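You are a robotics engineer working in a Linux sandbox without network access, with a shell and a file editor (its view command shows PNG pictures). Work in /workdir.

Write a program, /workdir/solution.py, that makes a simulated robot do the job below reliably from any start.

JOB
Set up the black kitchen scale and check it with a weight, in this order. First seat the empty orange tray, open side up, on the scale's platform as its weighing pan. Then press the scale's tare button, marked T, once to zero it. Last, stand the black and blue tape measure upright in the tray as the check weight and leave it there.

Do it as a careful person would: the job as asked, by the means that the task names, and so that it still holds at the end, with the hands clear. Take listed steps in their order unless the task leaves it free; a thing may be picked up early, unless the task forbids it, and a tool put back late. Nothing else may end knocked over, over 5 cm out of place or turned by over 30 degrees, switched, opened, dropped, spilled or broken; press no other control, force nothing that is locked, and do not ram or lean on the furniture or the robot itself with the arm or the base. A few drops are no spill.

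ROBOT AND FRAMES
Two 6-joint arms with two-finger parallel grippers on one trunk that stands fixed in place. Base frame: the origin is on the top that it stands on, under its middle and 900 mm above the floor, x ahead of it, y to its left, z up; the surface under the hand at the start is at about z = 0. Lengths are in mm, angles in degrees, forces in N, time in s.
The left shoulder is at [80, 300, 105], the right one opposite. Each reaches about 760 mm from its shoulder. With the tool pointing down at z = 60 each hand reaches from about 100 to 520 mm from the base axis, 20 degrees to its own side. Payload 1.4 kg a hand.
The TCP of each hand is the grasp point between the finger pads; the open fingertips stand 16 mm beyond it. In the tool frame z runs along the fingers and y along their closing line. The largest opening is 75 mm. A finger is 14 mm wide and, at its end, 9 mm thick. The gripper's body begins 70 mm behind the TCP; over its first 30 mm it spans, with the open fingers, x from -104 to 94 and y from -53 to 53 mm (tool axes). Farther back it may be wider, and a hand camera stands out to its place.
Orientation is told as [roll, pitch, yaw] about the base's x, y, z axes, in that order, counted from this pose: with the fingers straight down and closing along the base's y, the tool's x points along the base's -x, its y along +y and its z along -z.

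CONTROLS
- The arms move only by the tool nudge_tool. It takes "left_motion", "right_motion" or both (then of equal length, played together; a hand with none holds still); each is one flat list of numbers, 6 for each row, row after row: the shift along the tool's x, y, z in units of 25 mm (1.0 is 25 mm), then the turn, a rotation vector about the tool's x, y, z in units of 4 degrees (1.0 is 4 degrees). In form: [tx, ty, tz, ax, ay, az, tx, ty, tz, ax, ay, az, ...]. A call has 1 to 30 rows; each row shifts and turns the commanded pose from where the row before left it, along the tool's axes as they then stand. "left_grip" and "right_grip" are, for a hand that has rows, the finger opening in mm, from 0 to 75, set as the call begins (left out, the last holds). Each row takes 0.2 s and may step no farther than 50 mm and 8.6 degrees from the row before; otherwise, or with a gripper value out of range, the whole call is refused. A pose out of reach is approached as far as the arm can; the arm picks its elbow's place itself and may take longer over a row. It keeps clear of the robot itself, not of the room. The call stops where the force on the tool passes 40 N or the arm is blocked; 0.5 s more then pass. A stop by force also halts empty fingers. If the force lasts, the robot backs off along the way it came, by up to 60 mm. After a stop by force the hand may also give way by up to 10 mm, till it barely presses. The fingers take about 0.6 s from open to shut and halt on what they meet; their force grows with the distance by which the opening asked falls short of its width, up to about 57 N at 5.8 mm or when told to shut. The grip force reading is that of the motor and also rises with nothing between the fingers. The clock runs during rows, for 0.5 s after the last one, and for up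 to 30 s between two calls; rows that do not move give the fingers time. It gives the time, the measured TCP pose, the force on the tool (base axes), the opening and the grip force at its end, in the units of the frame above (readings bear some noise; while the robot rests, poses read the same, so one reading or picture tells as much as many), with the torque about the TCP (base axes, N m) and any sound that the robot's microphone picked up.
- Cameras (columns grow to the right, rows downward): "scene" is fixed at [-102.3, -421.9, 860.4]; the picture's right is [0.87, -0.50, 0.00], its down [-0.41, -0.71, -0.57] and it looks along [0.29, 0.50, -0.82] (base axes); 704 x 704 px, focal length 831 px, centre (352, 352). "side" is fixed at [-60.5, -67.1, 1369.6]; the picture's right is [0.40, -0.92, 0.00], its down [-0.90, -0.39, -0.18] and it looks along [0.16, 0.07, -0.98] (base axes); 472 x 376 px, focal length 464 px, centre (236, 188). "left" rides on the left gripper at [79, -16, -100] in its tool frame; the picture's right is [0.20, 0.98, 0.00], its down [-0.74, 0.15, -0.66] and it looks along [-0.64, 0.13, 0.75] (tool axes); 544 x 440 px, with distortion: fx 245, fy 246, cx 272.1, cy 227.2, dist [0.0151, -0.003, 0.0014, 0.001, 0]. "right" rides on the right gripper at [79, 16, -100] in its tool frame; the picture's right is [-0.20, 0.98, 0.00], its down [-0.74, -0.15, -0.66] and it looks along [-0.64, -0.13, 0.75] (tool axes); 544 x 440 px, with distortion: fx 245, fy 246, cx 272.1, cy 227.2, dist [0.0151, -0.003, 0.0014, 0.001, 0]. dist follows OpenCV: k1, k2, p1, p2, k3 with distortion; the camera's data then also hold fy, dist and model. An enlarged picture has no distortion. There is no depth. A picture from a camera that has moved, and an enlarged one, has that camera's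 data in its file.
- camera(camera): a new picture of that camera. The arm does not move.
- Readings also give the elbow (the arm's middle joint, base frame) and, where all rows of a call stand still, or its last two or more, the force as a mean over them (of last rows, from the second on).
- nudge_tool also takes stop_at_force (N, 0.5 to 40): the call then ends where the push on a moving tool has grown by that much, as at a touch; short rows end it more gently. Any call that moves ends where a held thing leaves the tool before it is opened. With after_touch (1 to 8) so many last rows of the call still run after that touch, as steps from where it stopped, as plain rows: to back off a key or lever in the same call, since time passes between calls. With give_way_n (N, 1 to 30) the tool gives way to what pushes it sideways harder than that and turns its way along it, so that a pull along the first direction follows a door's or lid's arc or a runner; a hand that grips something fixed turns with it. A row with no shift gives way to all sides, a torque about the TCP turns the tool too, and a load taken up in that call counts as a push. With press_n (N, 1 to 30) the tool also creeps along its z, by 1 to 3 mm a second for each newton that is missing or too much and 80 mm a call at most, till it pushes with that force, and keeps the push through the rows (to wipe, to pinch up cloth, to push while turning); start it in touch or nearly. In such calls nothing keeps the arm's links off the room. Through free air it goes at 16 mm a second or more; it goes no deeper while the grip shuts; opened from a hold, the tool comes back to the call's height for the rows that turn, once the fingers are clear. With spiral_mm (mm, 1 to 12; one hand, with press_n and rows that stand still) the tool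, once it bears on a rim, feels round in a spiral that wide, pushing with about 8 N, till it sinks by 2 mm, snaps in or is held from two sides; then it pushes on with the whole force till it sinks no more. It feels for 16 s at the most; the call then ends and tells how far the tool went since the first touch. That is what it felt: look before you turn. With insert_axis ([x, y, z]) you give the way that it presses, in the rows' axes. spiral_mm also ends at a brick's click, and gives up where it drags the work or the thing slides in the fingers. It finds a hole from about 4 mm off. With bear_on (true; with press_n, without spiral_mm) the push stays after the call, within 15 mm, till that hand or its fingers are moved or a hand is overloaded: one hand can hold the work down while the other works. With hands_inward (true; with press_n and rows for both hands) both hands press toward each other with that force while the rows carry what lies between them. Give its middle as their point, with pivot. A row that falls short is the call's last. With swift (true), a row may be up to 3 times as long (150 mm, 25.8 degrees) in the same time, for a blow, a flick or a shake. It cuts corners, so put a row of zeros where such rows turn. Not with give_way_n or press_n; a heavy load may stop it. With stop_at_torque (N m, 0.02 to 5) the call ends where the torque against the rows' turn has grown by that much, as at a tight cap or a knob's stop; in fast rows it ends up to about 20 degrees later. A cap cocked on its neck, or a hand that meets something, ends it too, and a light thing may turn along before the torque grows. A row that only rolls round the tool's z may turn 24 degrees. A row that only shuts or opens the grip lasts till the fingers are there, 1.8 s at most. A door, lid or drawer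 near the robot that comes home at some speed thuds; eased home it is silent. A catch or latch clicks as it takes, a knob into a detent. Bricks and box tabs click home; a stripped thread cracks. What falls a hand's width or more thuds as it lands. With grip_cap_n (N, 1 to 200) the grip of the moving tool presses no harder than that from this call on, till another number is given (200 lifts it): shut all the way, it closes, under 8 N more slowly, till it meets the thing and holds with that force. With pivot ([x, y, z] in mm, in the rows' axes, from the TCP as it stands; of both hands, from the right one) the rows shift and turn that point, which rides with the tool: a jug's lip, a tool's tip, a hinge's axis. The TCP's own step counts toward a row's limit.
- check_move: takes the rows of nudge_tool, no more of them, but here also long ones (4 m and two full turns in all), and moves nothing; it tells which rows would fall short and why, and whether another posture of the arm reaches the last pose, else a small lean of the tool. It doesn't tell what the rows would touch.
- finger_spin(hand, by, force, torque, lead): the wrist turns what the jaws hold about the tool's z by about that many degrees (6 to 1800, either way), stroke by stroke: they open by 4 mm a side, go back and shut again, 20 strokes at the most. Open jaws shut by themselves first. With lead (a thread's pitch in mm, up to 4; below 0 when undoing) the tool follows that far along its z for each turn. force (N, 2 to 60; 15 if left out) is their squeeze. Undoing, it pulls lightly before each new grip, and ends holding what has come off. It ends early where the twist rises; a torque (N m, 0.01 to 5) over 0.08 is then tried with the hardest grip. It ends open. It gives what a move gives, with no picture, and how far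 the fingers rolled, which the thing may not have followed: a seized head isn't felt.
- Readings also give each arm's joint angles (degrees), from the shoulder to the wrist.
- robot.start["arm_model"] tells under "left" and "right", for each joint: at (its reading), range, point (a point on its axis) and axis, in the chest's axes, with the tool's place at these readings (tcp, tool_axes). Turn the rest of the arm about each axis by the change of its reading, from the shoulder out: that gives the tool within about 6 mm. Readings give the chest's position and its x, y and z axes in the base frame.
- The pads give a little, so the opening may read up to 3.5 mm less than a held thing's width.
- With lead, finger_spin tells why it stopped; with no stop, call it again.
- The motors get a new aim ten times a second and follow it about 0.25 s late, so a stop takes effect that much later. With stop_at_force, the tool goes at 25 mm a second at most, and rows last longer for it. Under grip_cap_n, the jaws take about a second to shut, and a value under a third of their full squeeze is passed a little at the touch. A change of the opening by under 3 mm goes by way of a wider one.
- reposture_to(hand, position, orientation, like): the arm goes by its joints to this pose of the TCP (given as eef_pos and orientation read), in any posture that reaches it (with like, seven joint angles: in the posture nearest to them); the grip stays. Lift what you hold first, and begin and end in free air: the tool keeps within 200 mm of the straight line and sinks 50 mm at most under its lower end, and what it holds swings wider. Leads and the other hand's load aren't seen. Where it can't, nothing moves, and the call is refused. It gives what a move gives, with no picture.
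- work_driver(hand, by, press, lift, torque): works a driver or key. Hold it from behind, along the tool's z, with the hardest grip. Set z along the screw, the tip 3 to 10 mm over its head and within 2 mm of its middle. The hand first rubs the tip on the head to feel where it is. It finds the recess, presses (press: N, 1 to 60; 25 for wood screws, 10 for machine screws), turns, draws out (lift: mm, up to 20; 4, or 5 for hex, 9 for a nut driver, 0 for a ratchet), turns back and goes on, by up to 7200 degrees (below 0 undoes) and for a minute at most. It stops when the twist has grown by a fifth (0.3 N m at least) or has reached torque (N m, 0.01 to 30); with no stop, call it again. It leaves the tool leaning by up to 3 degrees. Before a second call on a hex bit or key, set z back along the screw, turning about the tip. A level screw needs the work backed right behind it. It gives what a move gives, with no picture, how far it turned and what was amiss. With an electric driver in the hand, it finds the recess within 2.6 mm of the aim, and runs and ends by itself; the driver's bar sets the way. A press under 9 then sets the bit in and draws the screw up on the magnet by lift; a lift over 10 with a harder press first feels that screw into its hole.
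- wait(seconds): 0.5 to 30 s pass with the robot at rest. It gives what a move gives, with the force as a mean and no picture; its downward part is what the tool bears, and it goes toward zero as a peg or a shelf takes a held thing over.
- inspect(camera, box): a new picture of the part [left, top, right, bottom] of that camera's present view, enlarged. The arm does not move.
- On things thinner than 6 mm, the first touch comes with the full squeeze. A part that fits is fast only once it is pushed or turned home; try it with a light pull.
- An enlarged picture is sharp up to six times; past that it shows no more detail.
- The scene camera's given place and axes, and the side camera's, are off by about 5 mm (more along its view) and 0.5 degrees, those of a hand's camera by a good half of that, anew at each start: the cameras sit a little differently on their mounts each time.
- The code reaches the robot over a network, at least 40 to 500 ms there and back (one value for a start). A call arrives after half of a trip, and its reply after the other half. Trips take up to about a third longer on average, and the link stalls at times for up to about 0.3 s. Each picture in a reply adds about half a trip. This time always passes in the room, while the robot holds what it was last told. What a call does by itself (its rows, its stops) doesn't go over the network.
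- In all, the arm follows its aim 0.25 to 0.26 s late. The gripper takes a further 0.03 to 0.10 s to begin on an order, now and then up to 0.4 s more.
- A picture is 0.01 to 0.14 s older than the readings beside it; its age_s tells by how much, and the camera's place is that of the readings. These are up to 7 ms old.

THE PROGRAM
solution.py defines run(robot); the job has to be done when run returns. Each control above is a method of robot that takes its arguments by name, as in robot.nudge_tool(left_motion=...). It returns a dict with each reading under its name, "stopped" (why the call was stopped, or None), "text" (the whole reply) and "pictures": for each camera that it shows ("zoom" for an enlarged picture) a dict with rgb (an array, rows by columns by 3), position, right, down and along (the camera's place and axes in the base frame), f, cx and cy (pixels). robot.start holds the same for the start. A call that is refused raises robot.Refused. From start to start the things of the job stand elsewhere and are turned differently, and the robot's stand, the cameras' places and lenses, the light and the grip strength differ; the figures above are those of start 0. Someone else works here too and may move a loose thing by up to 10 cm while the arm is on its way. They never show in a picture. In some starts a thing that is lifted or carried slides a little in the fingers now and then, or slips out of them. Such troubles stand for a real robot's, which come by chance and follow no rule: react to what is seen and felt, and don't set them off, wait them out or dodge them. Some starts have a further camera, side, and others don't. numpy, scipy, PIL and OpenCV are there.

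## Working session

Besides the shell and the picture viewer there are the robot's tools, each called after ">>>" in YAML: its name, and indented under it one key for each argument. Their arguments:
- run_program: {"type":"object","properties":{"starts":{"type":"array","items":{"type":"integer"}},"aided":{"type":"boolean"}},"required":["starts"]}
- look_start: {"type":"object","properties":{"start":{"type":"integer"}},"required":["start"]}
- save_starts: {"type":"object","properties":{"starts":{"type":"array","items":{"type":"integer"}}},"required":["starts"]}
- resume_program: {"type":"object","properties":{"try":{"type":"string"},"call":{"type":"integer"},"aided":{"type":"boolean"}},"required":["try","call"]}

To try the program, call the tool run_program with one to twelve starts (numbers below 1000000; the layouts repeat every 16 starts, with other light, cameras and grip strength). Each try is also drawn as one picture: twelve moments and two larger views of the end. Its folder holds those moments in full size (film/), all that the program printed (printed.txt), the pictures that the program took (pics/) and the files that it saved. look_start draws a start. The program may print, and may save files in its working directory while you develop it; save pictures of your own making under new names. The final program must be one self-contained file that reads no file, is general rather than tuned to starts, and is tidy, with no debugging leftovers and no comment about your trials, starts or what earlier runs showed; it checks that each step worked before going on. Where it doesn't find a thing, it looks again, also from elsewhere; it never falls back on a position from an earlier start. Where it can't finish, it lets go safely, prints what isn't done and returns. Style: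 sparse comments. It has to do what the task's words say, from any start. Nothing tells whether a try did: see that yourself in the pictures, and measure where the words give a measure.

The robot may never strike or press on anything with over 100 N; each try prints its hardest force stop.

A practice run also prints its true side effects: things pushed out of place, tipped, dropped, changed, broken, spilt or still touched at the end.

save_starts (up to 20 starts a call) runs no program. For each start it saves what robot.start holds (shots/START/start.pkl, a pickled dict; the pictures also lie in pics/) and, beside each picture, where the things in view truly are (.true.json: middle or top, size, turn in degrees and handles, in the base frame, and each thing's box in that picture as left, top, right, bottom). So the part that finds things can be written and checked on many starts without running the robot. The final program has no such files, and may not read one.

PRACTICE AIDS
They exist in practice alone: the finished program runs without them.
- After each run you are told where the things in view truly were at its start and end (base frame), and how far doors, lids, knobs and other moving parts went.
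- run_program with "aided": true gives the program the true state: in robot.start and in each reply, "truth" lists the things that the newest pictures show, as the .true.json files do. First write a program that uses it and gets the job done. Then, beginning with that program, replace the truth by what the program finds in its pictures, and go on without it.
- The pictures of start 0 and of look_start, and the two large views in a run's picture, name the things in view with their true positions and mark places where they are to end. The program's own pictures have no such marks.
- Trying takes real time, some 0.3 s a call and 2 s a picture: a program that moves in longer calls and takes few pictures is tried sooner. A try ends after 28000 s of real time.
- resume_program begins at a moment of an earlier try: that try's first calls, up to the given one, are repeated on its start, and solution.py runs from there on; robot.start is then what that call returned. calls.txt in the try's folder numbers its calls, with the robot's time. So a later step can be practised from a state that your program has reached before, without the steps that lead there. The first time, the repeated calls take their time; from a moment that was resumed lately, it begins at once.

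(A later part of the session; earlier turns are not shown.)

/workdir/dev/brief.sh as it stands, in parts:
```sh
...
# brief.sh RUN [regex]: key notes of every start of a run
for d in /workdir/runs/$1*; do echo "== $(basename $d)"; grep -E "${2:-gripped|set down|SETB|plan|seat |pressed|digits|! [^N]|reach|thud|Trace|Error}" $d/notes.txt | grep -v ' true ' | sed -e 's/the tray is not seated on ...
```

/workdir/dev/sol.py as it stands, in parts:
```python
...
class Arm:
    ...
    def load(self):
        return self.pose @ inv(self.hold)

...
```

>>> run_program:
  starts: [464,465,467,468,469,471,472,475]
  aided: true

```text
start 464: the program ran to its end; ended at 314 s after 129 calls; force stops 0; side effects: none; picture: runs/043_start464/film.png
truly, at the start (base frame, mm): printed tray middle [219.0, 134.0, 15.0], turned 7.0 degrees; kitchen scale pan top [498.0, 70.0, 18.0], turned -90.0 degrees; kitchen scale tare button middle [394.0, 15.0, 19.0], slid to -0.0 (shut 0.0, open 2.0); tape measure middle [60.0, -126.0, 33.0], turned 47.0 degrees; dryer heat dial middle [432.0, 300.0, 57.0], turned to 0.0 degrees (shut 0.0, open 180.0); failed print middle [370.0, 303.0, 9.0], turned -90.0 degrees; printed knob middle [350.0, -175.0, 13.0], turned 132.0 degrees; printed block middle [450.0, -250.0, 18.0], turned -90.0 degrees; printed cup middle [450.0, -150.0, 38.0], turned -90.0 degrees; scorched coaster middle [350.0, 215.0, 3.0], turned -82.0 degrees; dryer start button middle [435.0, 430.0, 53.0], slid to -0.0 (shut 0.0, open 2.0); printed cube middle [270.0, -185.0, 10.0], turned 95.0 degrees; glass cleaner bottle middle [480.0, -370.0, 112.0], turned 110.0 degrees; sponge middle [510.0, 198.0, 16.0]; glue stick cap middle [230.0, 230.0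, 79.0], turned -90.0 degrees; spool dryer middle [559.0, 360.0, 46.0], turned -90.0 degrees
truly, at the end (base frame, mm): printed tray middle [497.0, 66.0, 33.0], turned 90.0 degrees; kitchen scale pan top [498.0, 70.0, 18.0], turned -90.0 degrees; kitchen scale tare button middle [394.0, 15.0, 19.0], slid to -0.0 (shut 0.0, open 2.0); tape measure middle [503.0, 66.0, 55.0], turned 165.0 degrees; pair of laser goggles middle [299.0, 414.0, 25.0], turned -86.0 degrees; plywood coaster middle [225.0, 530.0, 3.0], turned -87.0 degrees; clip lever middle [201.0, 287.0, 10.0], turned to -0.0 degrees (shut 0.0, open 35.0); binder clip middle [201.0, 284.0, 5.0], turned 10.0 degrees; glue stick cap middle [230.0, 230.0, 79.0], turned -90.0 degrees; engraver mains cord middle [322.0, 611.0, 21.0]; cleaning cloth middle [298.0, -322.0, 1.0]; clip lever middle [387.0, 499.0, 10.0], turned to -0.0 degrees (shut 0.0, open 35.0); glue stick middle [230.0, 230.0, 39.0], turned -90.0 degrees; glass cleaner bottle trigger middle [490.0, -399.0, 180.0], turned to -0.0 degrees (shut 0.0, open 20.0); failed print middle [370.0, 303.0, 9.0], turned -90.0 degrees; glass cleaner bottle middle [480.0, -370.0, 112.0], turned 110.0 degrees
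truly, parts that move: kitchen scale tare button slides from 0 (shut) to 2 (open) mm: -0 at the start, -0 to -0 on the way, -0 at the end; dryer heat dial turns from 0 (shut) to 180 (open) degrees: 0 at the start, 0 to 0 on the way, 0 at the end; dryer start button slides from 0 (shut) to 2 (open) mm: -0 at the start, -0 to -0 on the way, -0 at the end; glass cleaner bottle trigger turns from 0 (shut) to 20 (open) degrees: -0 at the start, -0 to -0 on the way, -0 at the end; clip lever turns from 0 (shut) to 35 (open) degrees: -0 at the start, -0 to -0 on the way, -0 at the end; clip lever turns from 0 (shut) to 35 (open) degrees: -0 at the start, -0 to -0 on the way, -0 at the end; clip lever turns from 0 (shut) to 35 (open) degrees: -0 at the start, -0 to -0 on the way, -0 at the end; dryer lid turns from 0 (shut) to 100 (open) degrees: -0 at the start, -0 to -0 on the way, -0 at the end
Setback: the tray is not where it was.
Setback: the tape measure slipped out of the fingers.
Setback: the tape measure slipped out of the fingers.
Done.

start 465: the program ran to its end; ended at 223 s after 92 calls; force stops 0; side effects: gear white was pushed out of place; picture: runs/043_start465/film.png
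truly, at the start (base frame, mm): printed tray middle [240.0, 59.0, 15.0], turned 0.0 degrees; kitchen scale pan top [498.0, 20.0, 18.0], turned -90.0 degrees; kitchen scale tare button middle [394.0, -35.0, 19.0], slid to -0.0 (shut 0.0, open 2.0); tape measure middle [82.0, -82.0, 33.0], turned -35.0 degrees; dryer heat dial middle [432.0, 250.0, 57.0], turned to 0.0 degrees (shut 0.0, open 180.0); dryer start button middle [435.0, 380.0, 53.0], slid to -0.0 (shut 0.0, open 2.0); printed block middle [450.0, -300.0, 18.0], turned -90.0 degrees; failed print middle [370.0, 253.0, 9.0], turned -90.0 degrees; printed knob middle [350.0, -225.0, 13.0], turned 132.0 degrees; printed cup middle [450.0, -200.0, 38.0], turned -90.0 degrees; glass cleaner bottle middle [480.0, -420.0, 112.0], turned 110.0 degrees; spool dryer middle [559.0, 310.0, 46.0], turned -90.0 degrees; cleaning cloth middle [298.0, -372.0, 1.0]; glass cleaner bottle trigger middle [490.0, -449.0, 180.0], turned to -0.0 degrees (shut 0.0, open 20.0); printed cube middle [270.0, -235.0, 10.0], turned 95.0 degrees; pair of laser goggles middle [299.0, 364.0, 25.0], turned -86.0 degrees
truly, at the end (base frame, mm): printed tray middle [498.0, 21.0, 33.0], turned -90.0 degrees; kitchen scale pan top [498.0, 20.0, 18.0], turned -90.0 degrees; kitchen scale tare button middle [394.0, -35.0, 19.0], slid to -0.0 (shut 0.0, open 2.0); tape measure middle [502.0, 22.0, 55.0], turned -15.0 degrees; plywood coaster middle [225.0, 480.0, 3.0], turned -87.0 degrees; pair of laser goggles middle [299.0, 364.0, 25.0], turned -86.0 degrees; engraver power switch middle [237.0, 655.0, 52.0], turned to -12.0 degrees (shut -12.0, open 12.0); engraver mains cord middle [322.0, 561.0, 21.0]; cleaning cloth middle [298.0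, -372.0, 1.0]; clip lever middle [387.0, 449.0, 10.0], turned to -0.0 degrees (shut 0.0, open 35.0); binder clip middle [384.0, 447.0, 5.0], turned -60.0 degrees; clip lever middle [201.0, 237.0, 10.0], turned to -0.0 degrees (shut 0.0, open 35.0); binder clip middle [201.0, 234.0, 5.0], turned 10.0 degrees; dryer start button middle [435.0, 380.0, 53.0], slid to -0.0 (shut 0.0, open 2.0); printed cube middle [210.0, -235.0, 10.0], turned 58.0 degrees; glue stick cap middle [230.0, 180.0, 79.0], turned -90.0 degrees
truly, parts that move: kitchen scale tare button slides from 0 (shut) to 2 (open) mm: -0 at the start, -0 to -0 on the way, -0 at the end; dryer heat dial turns from 0 (shut) to 180 (open) degrees: 0 at the start, 0 to 0 on the way, 0 at the end; dryer start button slides from 0 (shut) to 2 (open) mm: -0 at the start, -0 to -0 on the way, -0 at the end; glass cleaner bottle trigger turns from 0 (shut) to 20 (open) degrees: -0 at the start, -0 to -0 on the way, -0 at the end; engraver power switch turns from -12 (shut) to 12 (open) degrees: -12 at the start, -12 to -12 on the way, -12 at the end; clip lever turns from 0 (shut) to 35 (open) degrees: -0 at the start, -0 to -0 on the way, -0 at the end; engraver start button slides from 0 (shut) to 2 (open) mm: -0 at the start, -0 to -0 on the way, -0 at the end; clip lever turns from 0 (shut) to 35 (open) degrees: -0 at the start, -0 to -0 on the way, -0 at the end
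Setback: the tape measure slipped out of the fingers.
Done.

start 467: the program ran to its end; ended at 241 s after 92 calls; force stops 0; side effects: none; picture: runs/043_start467/film.png
truly, at the start (base frame, mm): printed tray middle [240.0, 109.0, 15.0], turned 0.0 degrees; kitchen scale pan top [498.0, 70.0, 18.0], turned -90.0 degrees; kitchen scale tare button middle [394.0, 15.0, 19.0], slid to -0.0 (shut 0.0, open 2.0); tape measure middle [121.0, -117.0, 33.0], turned -158.0 degrees; dryer heat dial middle [432.0, 300.0, 57.0], turned to 0.0 degrees (shut 0.0, open 180.0); failed print middle [370.0, 303.0, 9.0], turned -90.0 degrees; printed knob middle [350.0, -175.0, 13.0], turned 132.0 degrees; printed block middle [450.0, -250.0, 18.0], turned -90.0 degrees; printed cup middle [450.0, -150.0, 38.0], turned -90.0 degrees; dryer start button middle [435.0, 430.0, 53.0], slid to -0.0 (shut 0.0, open 2.0); scorched coaster middle [350.0, 215.0, 3.0], turned -82.0 degrees; printed cube middle [270.0, -185.0, 10.0], turned 95.0 degrees; glass cleaner bottle middle [480.0, -370.0, 112.0], turned 110.0 degrees; lid middle [460.0, -50.0, 94.0], turned -90.0 degrees; glue stick cap middle [230.0, 230.0, 79.0], turned -90.0 degrees; sponge middle [510.0, 198.0, 16.0]
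truly, at the end (base frame, mm): printed tray middle [500.0, 72.0, 33.0], turned -90.0 degrees; kitchen scale pan top [498.0, 70.0, 18.0], turned -90.0 degrees; kitchen scale tare button middle [394.0, 15.0, 19.0], slid to -0.0 (shut 0.0, open 2.0); tape measure middle [504.0, 72.0, 55.0], turned -15.0 degrees; pair of laser goggles middle [299.0, 414.0, 25.0], turned -86.0 degrees; plywood coaster middle [225.0, 530.0, 3.0], turned -87.0 degrees; engraver mains cord middle [322.0, 611.0, 21.0]; clip lever middle [201.0, 287.0, 10.0], turned to -0.0 degrees (shut 0.0, open 35.0); binder clip middle [201.0, 284.0, 5.0], turned 10.0 degrees; glue stick cap middle [230.0, 230.0, 79.0], turned -90.0 degrees; engraver power switch middle [237.0, 705.0, 52.0], turned to -12.0 degrees (shut -12.0, open 12.0); cleaning cloth middle [298.0, -322.0, 1.0]; clip lever middle [387.0, 499.0, 10.0], turned to -0.0 degrees (shut 0.0, open 35.0); binder clip middle [384.0, 497.0, 5.0], turned -60.0 degrees; glue stick middle [230.0, 230.0, 39.0], turned -90.0 degrees; dryer start button middle [435.0, 430.0, 53.0], slid to -0.0 (shut 0.0, open 2.0)
truly, parts that move: kitchen scale tare button slides from 0 (shut) to 2 (open) mm: -0 at the start, -0 to -0 on the way, -0 at the end; dryer heat dial turns from 0 (shut) to 180 (open) degrees: 0 at the start, 0 to 0 on the way, 0 at the end; dryer start button slides from 0 (shut) to 2 (open) mm: -0 at the start, -0 to -0 on the way, -0 at the end; glass cleaner bottle trigger turns from 0 (shut) to 20 (open) degrees: -0 at the start, -0 to -0 on the way, -0 at the end; clip lever turns from 0 (shut) to 35 (open) degrees: -0 at the start, -0 to -0 on the way, -0 at the end; engraver power switch turns from -12 (shut) to 12 (open) degrees: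 -12 at the start, -12 to -12 on the way, -12 at the end; clip lever turns from 0 (shut) to 35 (open) degrees: -0 at the start, -0 to -0 on the way, -0 at the end; clip lever turns from 0 (shut) to 35 (open) degrees: -0 at the start, -0 to -0 on the way, -0 at the end
Setback: the tape measure slipped out of the fingers.
Done.

start 468: the program ran to its end; ended at 317 s after 122 calls; force stops 0; side effects: tape measure tipped; picture: runs/043_start468/film.png
truly, at the start (base frame, mm): printed tray middle [190.0, 109.0, 15.0], turned 0.0 degrees; kitchen scale pan top [448.0, 70.0, 18.0], turned -90.0 degrees; kitchen scale tare button middle [344.0, 15.0, 19.0], slid to -0.0 (shut 0.0, open 2.0); tape measure middle [26.0, -139.0, 33.0], turned -18.0 degrees; dryer heat dial middle [382.0, 300.0, 57.0], turned to 0.0 degrees (shut 0.0, open 180.0); printed block middle [400.0, -250.0, 18.0], turned -90.0 degrees; printed cup middle [400.0, -150.0, 38.0], turned -90.0 degrees; failed print middle [320.0, 303.0, 9.0], turned -90.0 degrees; printed knob middle [300.0, -175.0, 13.0], turned 132.0 degrees; glass cleaner bottle middle [430.0, -370.0, 112.0], turned 110.0 degrees; dryer lid middle [533.0, 360.0, 98.0], turned to -0.0 degrees (shut 0.0, open 100.0); dryer start button middle [385.0, 430.0, 53.0], slid to -0.0 (shut 0.0, open 2.0); spool dryer middle [509.0, 360.0, 46.0], turned -90.0 degrees; sponge middle [460.0, 198.0, 16.0]; lid middle [410.0, -50.0, 94.0], turned -90.0 degrees; scorched coaster middle [300.0, 215.0, 3.0], turned -82.0 degrees
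truly, at the end (base frame, mm): printed tray middle [451.0, 75.0, 33.0], turned -90.0 degrees; kitchen scale pan top [448.0, 70.0, 18.0], turned -90.0 degrees; kitchen scale tare button middle [344.0, 15.0, 19.0], slid to -0.0 (shut 0.0, open 2.0); tape measure middle [453.0, 76.0, 56.0], turned 19.0 degrees; pair of laser goggles middle [249.0, 414.0, 25.0], turned -86.0 degrees; plywood coaster middle [175.0, 530.0, 3.0], turned -87.0 degrees; engraver mains cord middle [272.0, 611.0, 21.0]; cleaning cloth middle [248.0, -322.0, 1.0]; clip lever middle [337.0, 499.0, 10.0], turned to -0.0 degrees (shut 0.0, open 35.0); binder clip middle [334.0, 497.0, 5.0], turned -60.0 degrees; dryer start button middle [385.0, 430.0, 53.0], slid to -0.0 (shut 0.0, open 2.0); clip lever middle [151.0, 287.0, 10.0], turned to -0.0 degrees (shut 0.0, open 35.0); glue stick cap middle [180.0, 230.0, 79.0], turned -90.0 degrees; binder clip middle [151.0, 284.0, 5.0], turned 10.0 degrees; glass cleaner bottle middle [430.0, -370.0, 112.0], turned 110.0 degrees; glue stick middle [180.0, 230.0, 39.0], turned -90.0 degrees
truly, parts that move: kitchen scale tare button slides from 0 (shut) to 2 (open) mm: -0 at the start, -0 to -0 on the way, -0 at the end; dryer heat dial turns from 0 (shut) to 180 (open) degrees: 0 at the start, 0 to 0 on the way, 0 at the end; dryer lid turns from 0 (shut) to 100 (open) degrees: -0 at the start, -0 to -0 on the way, -0 at the end; dryer start button slides from 0 (shut) to 2 (open) mm: -0 at the start, -0 to -0 on the way, -0 at the end; glass cleaner bottle trigger turns from 0 (shut) to 20 (open) degrees: -0 at the start, -0 to -0 on the way, -0 at the end; clip lever turns from 0 (shut) to 35 (open) degrees: -0 at the start, -0 to -0 on the way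, -0 at the end; clip lever turns from 0 (shut) to 35 (open) degrees: -0 at the start, -0 to -0 on the way, -0 at the end; engraver power switch turns from -12 (shut) to 12 (open) degrees: -12 at the start, -12 to -12 on the way, -12 at the end
Setback: the tape measure slipped out of the fingers.
Setback: the tape measure is not where it was.
Done.

start 469: the program ran to its end; ended at 209 s after 98 calls; force stops 0; side effects: none; picture: runs/043_start469/film.png
truly, at the start (base frame, mm): printed tray middle [240.0, 109.0, 15.0], turned 0.0 degrees; kitchen scale pan top [498.0, 70.0, 18.0], turned -90.0 degrees; kitchen scale tare button middle [394.0, 15.0, 19.0], slid to -0.0 (shut 0.0, open 2.0); tape measure middle [72.0, -76.0, 33.0], turned -18.0 degrees; dryer heat dial middle [432.0, 300.0, 57.0], turned to 0.0 degrees (shut 0.0, open 180.0); failed print middle [370.0, 303.0, 9.0], turned -90.0 degrees; printed knob middle [350.0, -175.0, 13.0], turned 132.0 degrees; printed block middle [450.0, -250.0, 18.0], turned -90.0 degrees; printed cup middle [450.0, -150.0, 38.0], turned -90.0 degrees; dryer start button middle [435.0, 430.0, 53.0], slid to -0.0 (shut 0.0, open 2.0); scorched coaster middle [350.0, 215.0, 3.0], turned -82.0 degrees; glass cleaner bottle middle [480.0, -370.0, 112.0], turned 110.0 degrees; printed cube middle [270.0, -185.0, 10.0], turned 95.0 degrees; spool dryer middle [559.0, 360.0, 46.0], turned -90.0 degrees; sponge middle [510.0, 198.0, 16.0]; cleaning cloth middle [298.0, -322.0, 1.0]
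truly, at the end (base frame, mm): printed tray middle [499.0, 72.0, 33.0], turned -90.0 degrees; kitchen scale pan top [498.0, 70.0, 18.0], turned -90.0 degrees; kitchen scale tare button middle [394.0, 15.0, 19.0], slid to -0.0 (shut 0.0, open 2.0); tape measure middle [496.0, 71.0, 55.0], turned 89.0 degrees; pair of laser goggles middle [299.0, 414.0, 25.0], turned -86.0 degrees; plywood coaster middle [225.0, 530.0, 3.0], turned -87.0 degrees; cleaning cloth middle [298.0, -322.0, 1.0]; clip lever middle [201.0, 287.0, 10.0], turned to -0.0 degrees (shut 0.0, open 35.0); engraver mains cord middle [322.0, 611.0, 21.0]; glue stick cap middle [230.0, 230.0, 79.0], turned -90.0 degrees; clip lever middle [387.0, 499.0, 10.0], turned to -0.0 degrees (shut 0.0, open 35.0); binder clip middle [384.0, 497.0, 5.0], turned -60.0 degrees; glue stick middle [230.0, 230.0, 39.0], turned -90.0 degrees; dryer start button middle [435.0, 430.0, 53.0], slid to -0.0 (shut 0.0, open 2.0); glass cleaner bottle trigger middle [490.0, -399.0, 180.0], turned to -0.0 degrees (shut 0.0, open 20.0); failed print middle [370.0, 303.0, 9.0], turned -90.0 degrees
truly, parts that move: kitchen scale tare button slides from 0 (shut) to 2 (open) mm: -0 at the start, -0 to -0 on the way, -0 at the end; dryer heat dial turns from 0 (shut) to 180 (open) degrees: 0 at the start, 0 to 0 on the way, 0 at the end; dryer start button slides from 0 (shut) to 2 (open) mm: -0 at the start, -0 to -0 on the way, -0 at the end; glass cleaner bottle trigger turns from 0 (shut) to 20 (open) degrees: -0 at the start, -0 to -0 on the way, -0 at the end; clip lever turns from 0 (shut) to 35 (open) degrees: -0 at the start, -0 to -0 on the way, -0 at the end; engraver power switch turns from -12 (shut) to 12 (open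) degrees: -12 at the start, -12 to -12 on the way, -12 at the end; clip lever turns from 0 (shut) to 35 (open) degrees: -0 at the start, -0 to -0 on the way, -0 at the end; clip lever turns from 0 (shut) to 35 (open) degrees: -0 at the start, -0 to -0 on the way, -0 at the end
Setback: the tape measure slipped out of the fingers.
Done.

start 471: the program ran to its end; ended at 231 s after 97 calls; force stops 0; side effects: none; picture: runs/043_start471/film.png
truly, at the start (base frame, mm): printed tray middle [212.0, -369.0, 15.0], turned -177.0 degrees; kitchen scale pan top [498.0, -430.0, 18.0], turned -90.0 degrees; kitchen scale tare button middle [394.0, -485.0, 19.0], slid to -0.0 (shut 0.0, open 2.0); tape measure middle [-10.0, -550.0, 33.0], turned 166.0 degrees; engraver start button middle [238.0, 270.0, 53.0], slid to -0.0 (shut 0.0, open 2.0); printed bracket middle [220.0, -545.0, 20.0], turned -16.0 degrees; laser head middle [441.0, 265.0, 147.0], slid to -0.0 (shut 0.0, open 310.0); engraver power switch middle [237.0, 205.0, 52.0], turned to -12.0 degrees (shut -12.0, open 12.0); printed gear middle [220.0, -475.0, 4.0], turned -90.0 degrees; sanding block middle [240.0, -620.0, 15.0], turned -10.0 degrees; printed cube middle [210.0, -685.0, 10.0], turned 58.0 degrees; printed gear middle [295.0, -490.0, 4.0], turned -53.0 degrees; printed bracket middle [325.0, -565.0, 20.0], turned 21.0 degrees; engraver gantry middle [452.0, 436.0, 117.0], slid to -0.0 (shut -80.0, open 110.0); printed cube middle [270.0, -685.0, 10.0], turned 95.0 degrees; engraver mains cord middle [322.0, 111.0, 21.0]
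truly, at the end (base frame, mm): printed tray middle [497.0, -425.0, 33.0], turned 90.0 degrees; kitchen scale pan top [498.0, -430.0, 18.0], turned -90.0 degrees; kitchen scale tare button middle [394.0, -485.0, 19.0], slid to -0.0 (shut 0.0, open 2.0); tape measure middle [501.0, -422.0, 55.0], turned -164.0 degrees; printed gear middle [220.0, -475.0, 4.0], turned -90.0 degrees; printed bracket middle [220.0, -545.0, 20.0], turned -16.0 degrees; printed gear middle [295.0, -490.0, 4.0], turned -53.0 degrees; glue stick cap middle [230.0, -270.0, 79.0], turned -90.0 degrees; sanding block middle [240.0, -620.0, 15.0], turned -10.0 degrees; engraver start button middle [238.0, 270.0, 53.0], slid to -0.0 (shut 0.0, open 2.0); printed bracket middle [325.0, -565.0, 20.0], turned 21.0 degrees; glue stick middle [230.0, -270.0, 39.0], turned -90.0 degrees; printed cube middle [210.0, -685.0, 10.0], turned 58.0 degrees; engraver gantry middle [452.0, 436.0, 117.0], slid to -0.0 (shut -80.0, open 110.0); printed cube middle [270.0, -685.0, 10.0], turned 95.0 degrees; engraver power switch middle [237.0, 205.0, 52.0], turned to -12.0 degrees (shut -12.0, open 12.0)
truly, parts that move: kitchen scale tare button slides from 0 (shut) to 2 (open) mm: -0 at the start, -0 to -0 on the way, -0 at the end; engraver start button slides from 0 (shut) to 2 (open) mm: -0 at the start, -0 to -0 on the way, -0 at the end; laser head slides from 0 (shut) to 310 (open) mm: -0 at the start, -0 to -0 on the way, -0 at the end; engraver power switch turns from -12 (shut) to 12 (open) degrees: -12 at the start, -12 to -12 on the way, -12 at the end; engraver gantry slides from -80 (shut) to 110 (open) mm: -0 at the start, -0 to -0 on the way, -0 at the end; dryer heat dial turns from 0 (shut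) to 180 (open) degrees: 0 at the start, 0 to 0 on the way, 0 at the end; clip lever turns from 0 (shut) to 35 (open) degrees: -0 at the start, -0 to -0 on the way, -0 at the end; middle left small parts cabinet drawer slides from 0 (shut) to 125 (open) mm: 0 at the start, 0 to 0 on the way, 0 at the end
Setback: the tape measure slipped out of the fingers.
Done.

start 472: the program ran to its end; ended at 222 s after 92 calls; force stops 0; side effects: none; picture: runs/043_start472/film.png
truly, at the start (base frame, mm): printed tray middle [240.0, 109.0, 15.0], turned 0.0 degrees; kitchen scale pan top [498.0, 70.0, 18.0], turned -90.0 degrees; kitchen scale tare button middle [394.0, 15.0, 19.0], slid to -0.0 (shut 0.0, open 2.0); tape measure middle [106.0, -31.0, 33.0], turned -161.0 degrees; dryer heat dial middle [432.0, 300.0, 57.0], turned to 0.0 degrees (shut 0.0, open 180.0); failed print middle [370.0, 303.0, 9.0], turned -90.0 degrees; printed knob middle [350.0, -175.0, 13.0], turned 132.0 degrees; printed block middle [450.0, -250.0, 18.0], turned -90.0 degrees; printed cup middle [450.0, -150.0, 38.0], turned -90.0 degrees; dryer start button middle [435.0, 430.0, 53.0], slid to -0.0 (shut 0.0, open 2.0); scorched coaster middle [350.0, 215.0, 3.0], turned -82.0 degrees; printed cube middle [270.0, -185.0, 10.0], turned 95.0 degrees; glass cleaner bottle middle [480.0, -370.0, 112.0], turned 110.0 degrees; lid middle [460.0, -50.0, 94.0], turned -90.0 degrees; glue stick cap middle [230.0, 230.0, 79.0], turned -90.0 degrees; sponge middle [510.0, 198.0, 16.0]
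truly, at the end (base frame, mm): printed tray middle [501.0, 73.0, 33.0], turned -90.0 degrees; kitchen scale pan top [498.0, 70.0, 18.0], turned -90.0 degrees; kitchen scale tare button middle [394.0, 15.0, 19.0], slid to -0.0 (shut 0.0, open 2.0); tape measure middle [504.0, 76.0, 55.0], turned 14.0 degrees; pair of laser goggles middle [299.0, 414.0, 25.0], turned -86.0 degrees; plywood coaster middle [225.0, 530.0, 3.0], turned -87.0 degrees; engraver mains cord middle [322.0, 611.0, 21.0]; clip lever middle [201.0, 287.0, 10.0], turned to -0.0 degrees (shut 0.0, open 35.0); binder clip middle [201.0, 284.0, 5.0], turned 10.0 degrees; glue stick cap middle [230.0, 230.0, 79.0], turned -90.0 degrees; cleaning cloth middle [298.0, -322.0, 1.0]; binder clip middle [384.0, 497.0, 5.0], turned -60.0 degrees; glue stick middle [230.0, 230.0, 39.0], turned -90.0 degrees; glass cleaner bottle trigger middle [490.0, -399.0, 180.0], turned to -0.0 degrees (shut 0.0, open 20.0); failed print middle [370.0, 303.0, 9.0], turned -90.0 degrees; glass cleaner bottle middle [480.0, -370.0, 112.0], turned 110.0 degrees
truly, parts that move: kitchen scale tare button slides from 0 (shut) to 2 (open) mm: -0 at the start, -0 to -0 on the way, -0 at the end; dryer heat dial turns from 0 (shut) to 180 (open) degrees: 0 at the start, 0 to 0 on the way, 0 at the end; dryer start button slides from 0 (shut) to 2 (open) mm: -0 at the start, -0 to -0 on the way, -0 at the end; glass cleaner bottle trigger turns from 0 (shut) to 20 (open) degrees: -0 at the start, -0 to -0 on the way, -0 at the end; clip lever turns from 0 (shut) to 35 (open) degrees: -0 at the start, -0 to -0 on the way, -0 at the end; engraver power switch turns from -12 (shut) to 12 (open) degrees: -12 at the start, -12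 to -12 on the way, -12 at the end; clip lever turns from 0 (shut) to 35 (open) degrees: -0 at the start, -0 to -0 on the way, -0 at the end; clip lever turns from 0 (shut) to 35 (open) degrees: -0 at the start, -0 to -0 on the way, -0 at the end
Setback: the tape measure slipped out of the fingers.
Done.

start 475: the program ran to its end; ended at 805 s after 297 calls; force stops 0; side effects: none; picture: runs/043_start475/film.png
truly, at the start (base frame, mm): printed tray middle [240.0, 159.0, 15.0], turned 0.0 degrees; kitchen scale pan top [498.0, 120.0, 18.0], turned -90.0 degrees; kitchen scale tare button middle [394.0, 65.0, 19.0], slid to -0.0 (shut 0.0, open 2.0); tape measure middle [83.0, -7.0, 33.0], turned -84.0 degrees; dryer heat dial middle [432.0, 350.0, 57.0], turned to 0.0 degrees (shut 0.0, open 180.0); failed print middle [370.0, 353.0, 9.0], turned -90.0 degrees; scorched coaster middle [350.0, 265.0, 3.0], turned -82.0 degrees; cleaning cloth middle [298.0, -272.0, 1.0]; sponge middle [510.0, 248.0, 16.0]; glue stick cap middle [230.0, 280.0, 79.0], turned -90.0 degrees; glass cleaner bottle middle [480.0, -320.0, 112.0], turned 110.0 degrees; glue stick middle [230.0, 280.0, 39.0], turned -90.0 degrees; dryer start button middle [435.0, 480.0, 53.0], slid to -0.0 (shut 0.0, open 2.0); glass cleaner bottle trigger middle [490.0, -349.0, 180.0], turned to -0.0 degrees (shut 0.0, open 20.0); spool dryer middle [559.0, 410.0, 46.0], turned -90.0 degrees; printed cube middle [270.0, -135.0, 10.0], turned 95.0 degrees
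truly, at the end (base frame, mm): printed tray middle [504.0, 118.0, 33.0], turned -91.0 degrees; kitchen scale pan top [498.0, 120.0, 18.0], turned -90.0 degrees; kitchen scale tare button middle [394.0, 65.0, 19.0], slid to -0.0 (shut 0.0, open 2.0); tape measure middle [510.0, 117.0, 55.0], turned -166.0 degrees; pair of laser goggles middle [299.0, 464.0, 25.0], turned -86.0 degrees; glue stick cap middle [230.0, 280.0, 79.0], turned -90.0 degrees; clip lever middle [201.0, 337.0, 10.0], turned to -0.0 degrees (shut 0.0, open 35.0); binder clip middle [201.0, 334.0, 5.0], turned 10.0 degrees; plywood coaster middle [225.0, 580.0, 3.0], turned -87.0 degrees; glue stick middle [230.0, 280.0, 39.0], turned -90.0 degrees; failed print middle [370.0, 353.0, 9.0], turned -90.0 degrees; clip lever middle [387.0, 549.0, 10.0], turned to -0.0 degrees (shut 0.0, open 35.0); binder clip middle [384.0, 547.0, 5.0], turned -60.0 degrees; dryer heat dial middle [432.0, 350.0, 57.0], turned to 0.0 degrees (shut 0.0, open 180.0); engraver mains cord middle [322.0, 661.0, 21.0]; scorched coaster middle [351.0, 267.0, 3.0], turned -83.0 degrees
truly, parts that move: kitchen scale tare button slides from 0 (shut) to 2 (open) mm: -0 at the start, -0 to -0 on the way, -0 at the end; dryer heat dial turns from 0 (shut) to 180 (open) degrees: 0 at the start, 0 to 0 on the way, 0 at the end; dryer start button slides from 0 (shut) to 2 (open) mm: -0 at the start, -0 to -0 on the way, -0 at the end; glass cleaner bottle trigger turns from 0 (shut) to 20 (open) degrees: -0 at the start, -0 to -0 on the way, -0 at the end; clip lever turns from 0 (shut) to 35 (open) degrees: -0 at the start, -0 to -0 on the way, -0 at the end; clip lever turns from 0 (shut) to 35 (open) degrees: -0 at the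 start, -0 to -0 on the way, -0 at the end; clip lever turns from 0 (shut) to 35 (open) degrees: -0 at the start, -0 to -0 on the way, -0 at the end; dryer lid turns from 0 (shut) to 100 (open) degrees: -0 at the start, -0 to -0 on the way, -0 at the end
Setback: the tape measure slipped out of the fingers.
Setback: the fingers did not get round the tape measure.
Setback: the fingers did not get round the tape measure.
Setback: the left arm was stopped: stopped in row 6 (left hand): the force on the tool changed by as much as was asked (hand on the robot's body); the commanded pose now lies on the row's line, as far along as the tool got.
Setback: the fingers did not get round the tape measure.
Setback: the right hand fell short.
Setback: the left arm was stopped: stopped in row 7 (left hand): the force on the tool changed by as much as was asked (hand on the robot's body); the commanded pose now lies on the row's line, as far along as the tool got.
Setback: the tape measure slipped out of the fingers.
Setback: the right hand fell short.
Setback: the tape measure slipped out of the fingers.
Done.
```

```bash
cd /workdir/dev; for s in 468 465; do echo == $s; grep -E "DROP|SETB|plan|gripped|tape measure [0-9]|true.*measure|set down" ../runs/043_start$s/notes.txt | sed -n '/DROP/,$p' | sed -e 's/true.*measure/true/; s/tape measure/tape/; s/  */ /g' | uniq -f1 | cut -c1-130; done
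```

```text
== 468
[62] DROP [119. -98.8 54.5] 29.74
[64] SETBACK the tape slipped out of the fingers
[69] true [67, -72, 34] 151 101
[69] hand left tape 9.46 sup 0.65 len 142/0 at [ 72.9 -70.1 0. ] yaw -38.9 lean 0.0
[69] search left tape 0.33 sup 0.64 len 140/0 at [ 66.7 -66.5 0. ] yaw -40.8 lean 0.0
[69] search left tape 0.53 sup 0.72 len 93/0 at [ 32.8 -225.2 17. ] yaw -89.3 lean 90.1
[69] search left tape 1.22 sup 0.55 len 90/0 at [ 35.8 -219.3 17. ] yaw 97.6 lean 90.0
[69] search left tape 1.43 sup 0.72 len 163/0 at [ 63.2 -74.8 1.7] yaw -41.0 lean 10.9
[69] search left tape 1.17 sup 0.71 len 95/0 at [ 31.6 -217.1 23.4] yaw -91.2 lean 97.8
[69] search left tape 1.96 sup 0.57 len 90/0 at [ 33.9 -212.6 25.9] yaw 92.2 lean 96.8
[69] SETBACK the tape is not where it was
[70] true [67, -72, 34] 151 101
[71] fixed scene tape 0.62 sup 0.56 len 69/0 at [ 378.5 -239.6 0. ] yaw 87.5 lean 0.0
[72] true [67, -72, 34] 151 101
[72] fixed scene tape 0.57 sup 0.21 len 23/0 at [190.6 742.3 0. ] yaw 89.2 lean 0.0
[73] true [67, -72, 34] 151 101
[73] fixed scene tape 0.60 sup 0.50 len 91/0 at [ 79.7 -66.1 0. ] yaw 87.3 lean 0.0
[74] true [67, -72, 34] 151 101
[75] fixed side tape 0.52 sup 0.51 len 94/16 at [264.4 -69. -0. ] yaw 21.0 lean 0.0
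[78] true [67, -72, 34] 151 101
[79] fixed scene tape 0.51 sup 0.29 len 84/0 at [398.3 96.2 21. ] yaw 8.4 lean 0.0
[80] true [67, -72, 34] 151 101
[80] fixed scene tape 0.61 sup 0.57 len 71/0 at [ 378.6 -239.7 0. ] yaw 87.7 lean 0.0
[81] true [67, -72, 34] 151 101
[81] fixed scene tape 0.60 sup 0.50 len 90/0 at [ 79.6 -66.2 0. ] yaw 87.4 lean 0.0
[82] true [67, -72, 34] 151 101
[83] fixed side tape 0.60 sup 0.71 len 165/21 at [ 65.6 -70.7 0. ] yaw 147.2 lean 0.0
[83] plan right tape 28.20 20.85 hold [ 0. 0. 42.] yaw 0 tilt 35 gap 68.0 seat [0. 0. 3.] 105 0
[87] true [67, -72, 34] 151 101
[87] hand right tape 0.35 sup 0.74 len 60/0 at [ 65.6 -70.5 0. ] yaw 147.3 lean 0.0
[89] true [67, -72, 34] 151 101
[89] hand right tape 2.57 sup 0.89 len 78/0 at [ 64.2 -69.5 0. ] yaw 147.5 lean 0.0
[92] gripped 31.90 [ 1.9 0.4 41.6]
[98] true [444, 82, 115] 22 103
[104] set down [ 3.8 1.7 -3.3] [3.1, 2.7, 3.5]
[108] true [453, 76, 56] 19 101
[108] hand right tape 0.30 sup 0.72 len 128/0 at [464.5 70.4 21. ] yaw 10.5 lean 0.0
[111] true [453, 76, 56] 19 101
[114] fixed scene tape 0.48 sup 0.36 len 62/49 at [451.4 77.7 21. ] yaw 18.7 lean 0.0
[115] true [453, 76, 56] 19 101
[115] fixed scene tape 0.53 sup 0.65 len 78/0 at [ 397.8 -202.8 17. ] yaw 0.4 lean 90.0
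[116] true [453, 76, 56] 19 101
[118] fixed side tape 0.55 sup 0.55 len 140/2 at [264.6 -69.2 -0. ] yaw -159.3 lean 0.1
[121] true [453, 76, 56] 19 101
[121] hand left tape 0.31 sup 0.93 len 171/0 at [456.6 73.1 21. ] yaw 15.6 lean 0.0
== 465
[59] DROP [211.1 -8.5 57.3] 46.61
[61] SETBACK the tape slipped out of the fingers
[66] true [197, -17, 33] -83 1
[66] hand right tape 2.26 sup 0.28 len 77/35 at [242.6 -14.6 17. ] yaw -75.6 lean 90.0
[66] search right tape 4.04 sup 1.00 len 187/58 at [207.3 -19. 0.1] yaw -86.6 lean 0.2
[66] plan left tape 34.10 25.00 hold [ 0. 0. 42.] yaw 0 tilt 30 gap 68.0 seat [0. 0. 3.] 75 0
[71] true [197, -17, 33] -83 1
[71] hand left tape 6.16 sup 0.83 len 208/0 at [205.8 -17.7 0.1] yaw -85.3 lean 0.0
[73] true [197, -17, 33] -83 1
[73] hand left tape 1.08 sup 0.87 len 218/0 at [204.5 -18. -0. ] yaw -84.3 lean 0.0
[76] gripped 31.40 [-0.4 -0.8 41.9]
[81] true [490, 17, 123] -15 2
[84] set down [ 0.7 -1.5 4.7] [5.2, -3.2, 3.2]
[88] true [502, 22, 55] -15 1
[88] hand left tape 0.40 sup 0.87 len 186/0 at [503.2 26. 21. ] yaw -14.0 lean 0.0
[91] true [502, 22, 55] -15 1
[93] fixed scene tape 0.78 sup 0.74 len 163/74 at [505.3 27.7 21. ] yaw -13.4 lean 0.0
```

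```bash
cd /workdir/runs/043_start468; ls fit_* | sed -n '/069\|083\|087\|089\|108\|114\|121/p' | tr '\n' ' '; ls pics/*.png | tail -32 | tr '\n' ' '; python3 - <<'E'
import glob,cv2,numpy as np,pickle
L=pickle.load(open('log.pkl','rb'))
ims=[]
for i in (69,83,87,89,108,114,121):
    p=list(L[i-1][2]['pictures'].values())[0]['rgb'][:,:,::-1]
    im=cv2.resize(p,(544,440)); cv2.putText(im,str(i),(5,20),0,0.7,(0,0,255),2); ims.append(im)
ims=ims[:6]
ims[5]=cv2.resize(list(L[120][2]['pictures'].values())[0]['rgb'][:,:,::-1],(544,440))
cv2.imwrite('/workdir/tmp/a.png',np.vstack([np.hstack(ims[i:i+3]) for i in range(0,len(ims),3)]))
E
```

```text
fit_050_069_hand_jar.jpg fit_069_085_bearing_ring.jpg fit_069_086_hand_tape.jpg fit_069_087_search_tape.jpg fit_069_088_search_tape.jpg fit_069_089_search_tape.jpg fit_069_090_search_tape.jpg fit_069_091_search_tape.jpg fit_069_092_search_tape.jpg fit_080_108_fixed_tape.jpg fit_083_113_fixed_tape.jpg fit_087_118_bearing_ring.jpg fit_087_119_hand_tape.jpg fit_089_121_bearing_ring.jpg fit_089_122_hand_tape.jpg fit_108_128_hand_scal.jpg fit_108_129_hand_tray.jpg fit_108_130_hand_tape.jpg fit_108_131_hand_jar.jpg fit_114_139_fixed_tape.jpg fit_121_148_hand_scal.jpg fit_121_149_hand_tray.jpg fit_121_150_hand_tape.jpg fit_121_151_hand_jar.jpg pics/055_left.png pics/057_left.png pics/063_left.png pics/064_zoom.png pics/068_left.png pics/071_left.png pics/086_left.png pics/087_scene.png pics/088_zoom.png pics/090_zoom.png pics/091_zoom.png pics/092_side.png pics/093_zoom.png pics/097_scene.png pics/098_zoom.png pics/100_zoom.png pics/101_zoom.png pics/102_side.png pics/103_zoom.png pics/109_right.png pics/111_right.png pics/121_right.png pics/133_right.png pics/136_scene.png pics/137_zoom.png pics/138_zoom.png pics/139_zoom.png pics/141_zoom.png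 pics/142_side.png pics/143_zoom.png pics/144_zoom.png pics/148_left.png 
```

View /workdir/tmp/a.png

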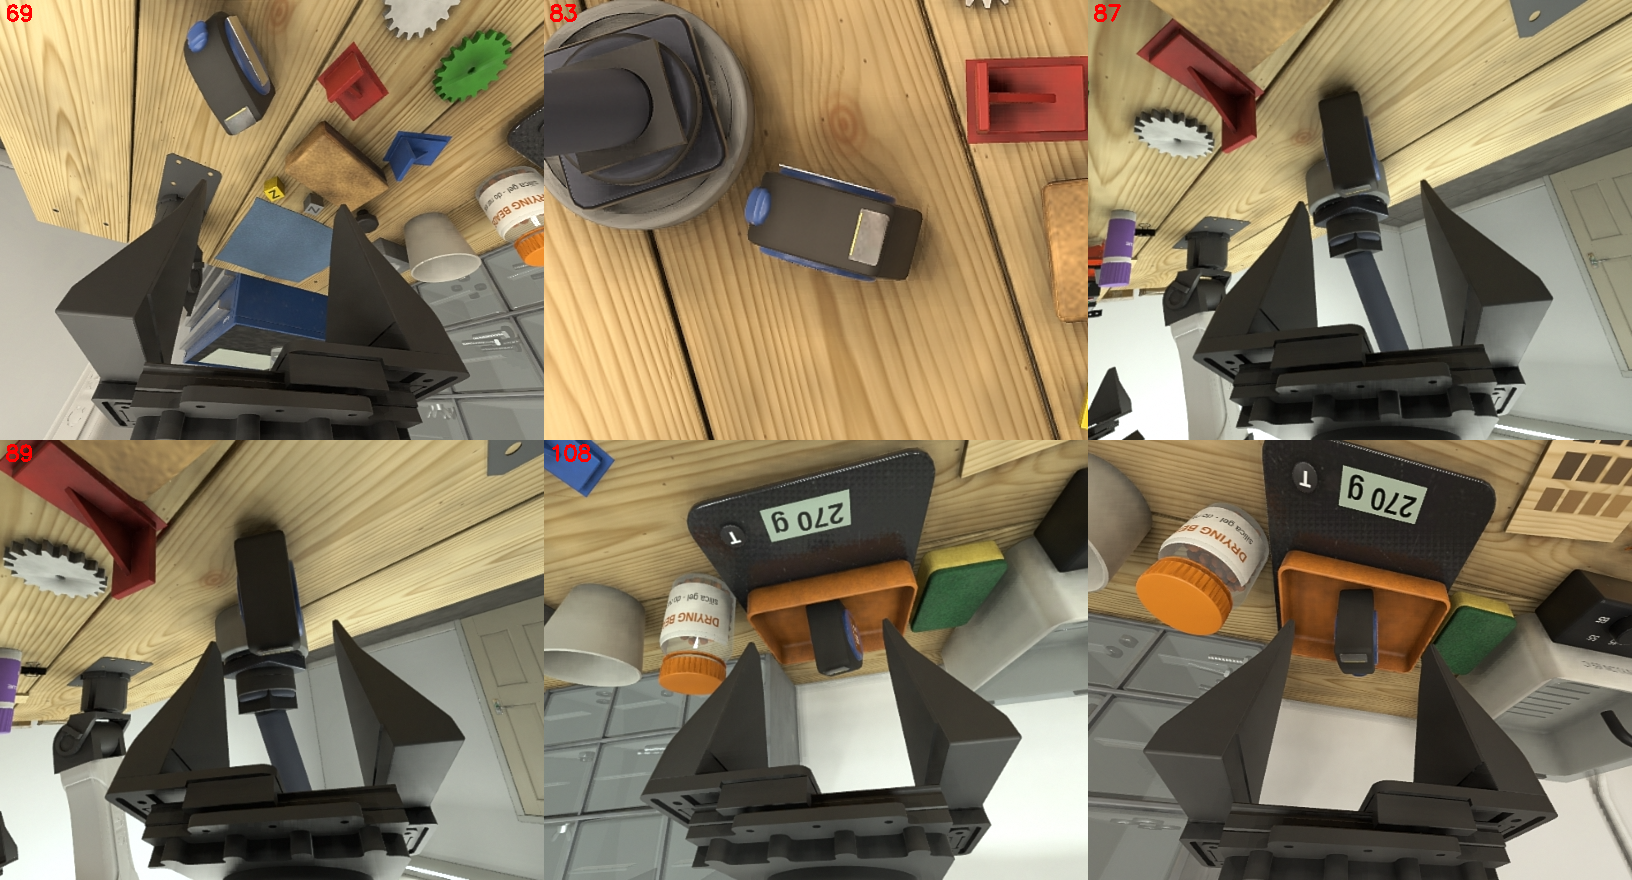

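```bash
cd /workdir/dev; for s in 475; do echo == $s; grep -E "DROP|SETB|plan|gripped|true.*measure|set down|reach|! " ../runs/043_start$s/notes.txt | sed -n '/DROP/,$p' | sed -e 's/true.*measure/true/; s/tape measure/tape/; s/  */ /g; s/; the commanded.*//; s/the force on the tool changed by as much as was asked//' | uniq -f1 | cut -c1-150; done
```

```text
== 475
[65] DROP [ 72.5 -10. 51.8] 21.86
[67] SETBACK the tape slipped out of the fingers
[72] true [67, -12, 33] -88 1
[72] plan left tape -25.42 4.55 hold [ 0. 12.4 33.6] yaw 90 tilt -20 gap 75.0 seat [0. 0. 3.] 90 0
[75] true [67, -12, 33] -88 1
[75] plan right tape -26.91 12.76 hold [ 0. 13.5 33.1] yaw -90 tilt 30 gap 75.0 seat [237.9 159.5 -0. ] -150 0
[82] true [67, -12, 33] -88 1
[82] plan left tape -35.57 2.10 hold [ 0. 12.4 33.6] yaw 90 tilt -20 gap 75.0 seat [0. 0. 3.] 90 0
[89] true [67, -12, 33] -88 1
[95] ! None ["left hand out of reach, approached as far as the arm can: row 3 (row 3: the arm would meet the robot's body; short by 5.0 mm and 0.0 deg
[95] SETBACK the fingers did not get round the tape
[100] true [67, -12, 33] -88 1
[100] plan right tape -38.37 6.85 hold [ 0. 13. 33.3] yaw -90 tilt 25 gap 75.0 seat [237.9 159.5 -0. ] -150 0
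[108] true [67, -12, 33] -88 1
[111] plan left tape -67.12 3.67 hold [ 0. 12.4 33.6] yaw 90 tilt -20 gap 75.0 seat [0. 0. 3.] 90 0
[118] true [67, -12, 33] -88 1
[121] plan left tape -87.91 0.71 hold [ 0. 12.4 33.6] yaw 90 tilt -20 gap 75.0 seat [0. 0. 3.] 90 0
[123] true [67, -12, 33] -88 1
[131] ! None ["left hand out of reach, approached as far as the arm can: row 3 (row 3: the arm would meet the robot's body; short by 5.0 mm and 0.0 de
[131] SETBACK the fingers did not get round the tape
[136] true [67, -12, 33] -88 1
[136] plan left tape -50.90 1.61 hold [ 8. 0. 44.] yaw 0 tilt 10 gap 60.0 seat [237.9 159.5 -0. ] -30 0
[138] true [67, -12, 33] -88 1
[142] ! stopped in row 6 (left hand):  (hand on the robot's body)
[142] SETBACK the left arm was stopped: stopped in row 6 (left hand):  (hand on the robot's body)
[151] true [67, -12, 33] -88 1
[151] plan right tape -60.77 1.47 hold [ 0. 12.4 33.6] yaw -90 tilt 20 gap 75.0 seat [237.9 159.5 -0. ] -180 0
[153] true [67, -12, 33] -88 1
[160] ! None ["right hand out of reach, approached as far as the arm can: row 7 (row 7: the arm would meet the robot's body; short by 6.0 mm and 0.0 d
[160] SETBACK the fingers did not get round the tape
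[164] true [67, -12, 33] -88 1
[164] plan left tape -42.12 0.81 hold [ 0. 14. 32.7] yaw -90 tilt 35 gap 75.0 seat [0. 0. 3.] 180 0
[171] true [67, -12, 33] -88 1
[171] plan right tape -95.59 5.03 hold [ 0. 11.8 33.8] yaw 90 tilt -15 gap 75.0 seat [81. -7.3 -0. ] -84 0
[175] ! None ['right hand out of reach, approached as far as the arm can: row 3 (row 3: joint 4 at its end (1 is at the shoulder); short by 24.0 mm an
[176] ! None ['right hand out of reach, approached as far as the arm can: row 1 (row 1: joint 4 at its end (1 is at the shoulder); short by 33.0 mm an
[176] SETBACK the right hand fell short
[176] plan left tape -107.89 0.03 hold [ 8. 0. 44.] yaw 0 tilt -0 gap 60.0 seat [237.9 159.5 -0. ] -30 0
[180] true [67, -12, 33] -88 1
[184] ! stopped in row 7 (left hand):  (hand on the robot's body)
[184] SETBACK the left arm was stopped: stopped in row 7 (left hand):  (hand on the robot's body)
[188] true [67, -12, 33] -88 1
[188] plan right tape -99.57 0.02 hold [ 0. 0. 52.] yaw 180 tilt 25 gap 54.0 seat [237.9 159.5 -0. ] -90 0
[194] true [67, -12, 33] -88 1
[194] plan right tape -105.89 7.71 hold [ 0. 7.4 33.6] yaw 90 tilt -20 gap 75.0 seat [81. -7.3 -0. ] -84 0
[197] true [67, -12, 33] -88 1
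[205] gripped 71.50 [ 0.7 6.6 33.9]
[212] set down [-1.8 -0.2 0.1] [0.9, 0.3, 5.1]
[217] true [71, -8, 33] -86 1
[217] plan right tape -103.98 4.86 hold [ 0. 2.4 33.6] yaw 90 tilt -20 gap 75.0 seat [ 75.6 -11.2 -0. ] -87 0
[220] true [71, -8, 33] -86 1
[228] gripped 71.60 [ 0.9 1.9 34.2]
[229] ! stopped in row 6 (right hand): the held thing left the tool
[229] SETBACK the tape slipped out of the fingers
[234] true [70, -8, 33] -96 1
[234] plan right tape -60.73 4.21 hold [ 0. 3. 33.3] yaw -90 tilt 25 gap 75.0 seat [237.9 159.5 -0. ] -150 0
[237] true [70, -8, 33] -96 1
[245] gripped 71.40 [ 2.1 2.6 34.3]
[251] set down [-0.8 -1.4 8.6] [3.5, 4.7, 6.6]
[256] ! None ['right hand out of reach, approached as far as the arm can: row 1 (row 1: joint 4 at its end (1 is at the shoulder); short by 16.0 mm an
[256] SETBACK the right hand fell short
[260] true [239, 152, 33] -152 1
[260] plan left tape 34.15 25.00 hold [ 0. 0. 42.] yaw 180 tilt 20 gap 68.0 seat [0. 0. 3.] -75 0
[262] true [239, 152, 33] -152 1
[266] gripped 31.60 [ 0.2 -0.7 42.5]
[267] SETBACK the tape slipped out of the fingers
[271] true [232, 154, 33] -155 1
[271] plan left tape 34.13 25.00 hold [ 0. 0. 42.] yaw 180 tilt 20 gap 68.0 seat [0. 0. 3.] -75 0
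[273] true [232, 154, 33] -155 1
[278] gripped 31.50 [ 1.3 0.7 42.6]
[282] true [489, 81, 129] -176 1
[284] true [507, 117, 114] -167 2
[289] set down [ 1.3 -0.2 0.9] [-3.4, 1.0, 3.2]
[293] true [510, 117, 55] -166 1
```

```bash
cd /workdir/dev; cat t_reg.py | head -50; python3 - <<'E'
import pickle
L=pickle.load(open('/workdir/runs/043_start468/log.pkl','rb'))
r=L[68][2]; th=r['truth']; th=th['things'] if isinstance(th,dict) else th
print([o for o in th if o['name']=='tape measure'], [k for k in r])
E
```

```text
"""regression of hand looks over logged runs: summary per model"""
import io,contextlib,re,sys
from multiprocessing import Pool
import t_y,glob,os,numpy as np
t_y.show=lambda *a:None
def one(run):
    f=io.StringIO()
    with contextlib.redirect_stdout(f): t_y.looks(run)
    return run,f.getvalue()
if __name__=='__main__':
    runs=[os.path.basename(d) for p in sys.argv[1:] for d in sorted(glob.glob(f'/workdir/runs/{p}*'))]
    with Pool(2) as p: R=p.map(one,runs)
    S={}
    for run,t in R:
        for m in re.finditer(r'\[(\d+)\] (\w+) sur ([\d.]+) sup ([\d.]+) len (\d+)/(\d+) err \[\s*(\S+)\s+(\S+)\s*\]',t):
            S.setdefault(m[2],[]).append((run[:3]+run[9:]+':'+m[1],*map(float,m.groups()[2:])))
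        if 'SETBACK' in t: print(run,'SETBACK',t.count('SETBACK'))
    for k,v in S.items():
        a=np.array([x[1:] for x in v]); print(k,len(v),'sup',np.percentile(a[:,1],[0,5,25,50]).round(2),'sur',np.percentile(a[:,0],[50,90,100]).round(1),'marks',np.percentile(a[:,3],[5,25,50]).round(),'err rms',np.sqrt((a[:,4:]**2).mean(0)).round(1))
        if k!='ring': print('   worst',[(x[0],x[2]) for x in sorted(v,key=lambda x:x[2])[:7]])
[{'name': 'tape measure', 'centre': [67.0, -72.0, 34.0], 'size': [72.0, 32.0, 67.0], 'yaw': 151.0, 'tilt': 101, 'foot_top_z': [-8.0, 76.0]}] ['stopped', 'text', 'taken', 'truth', 'pictures']
```

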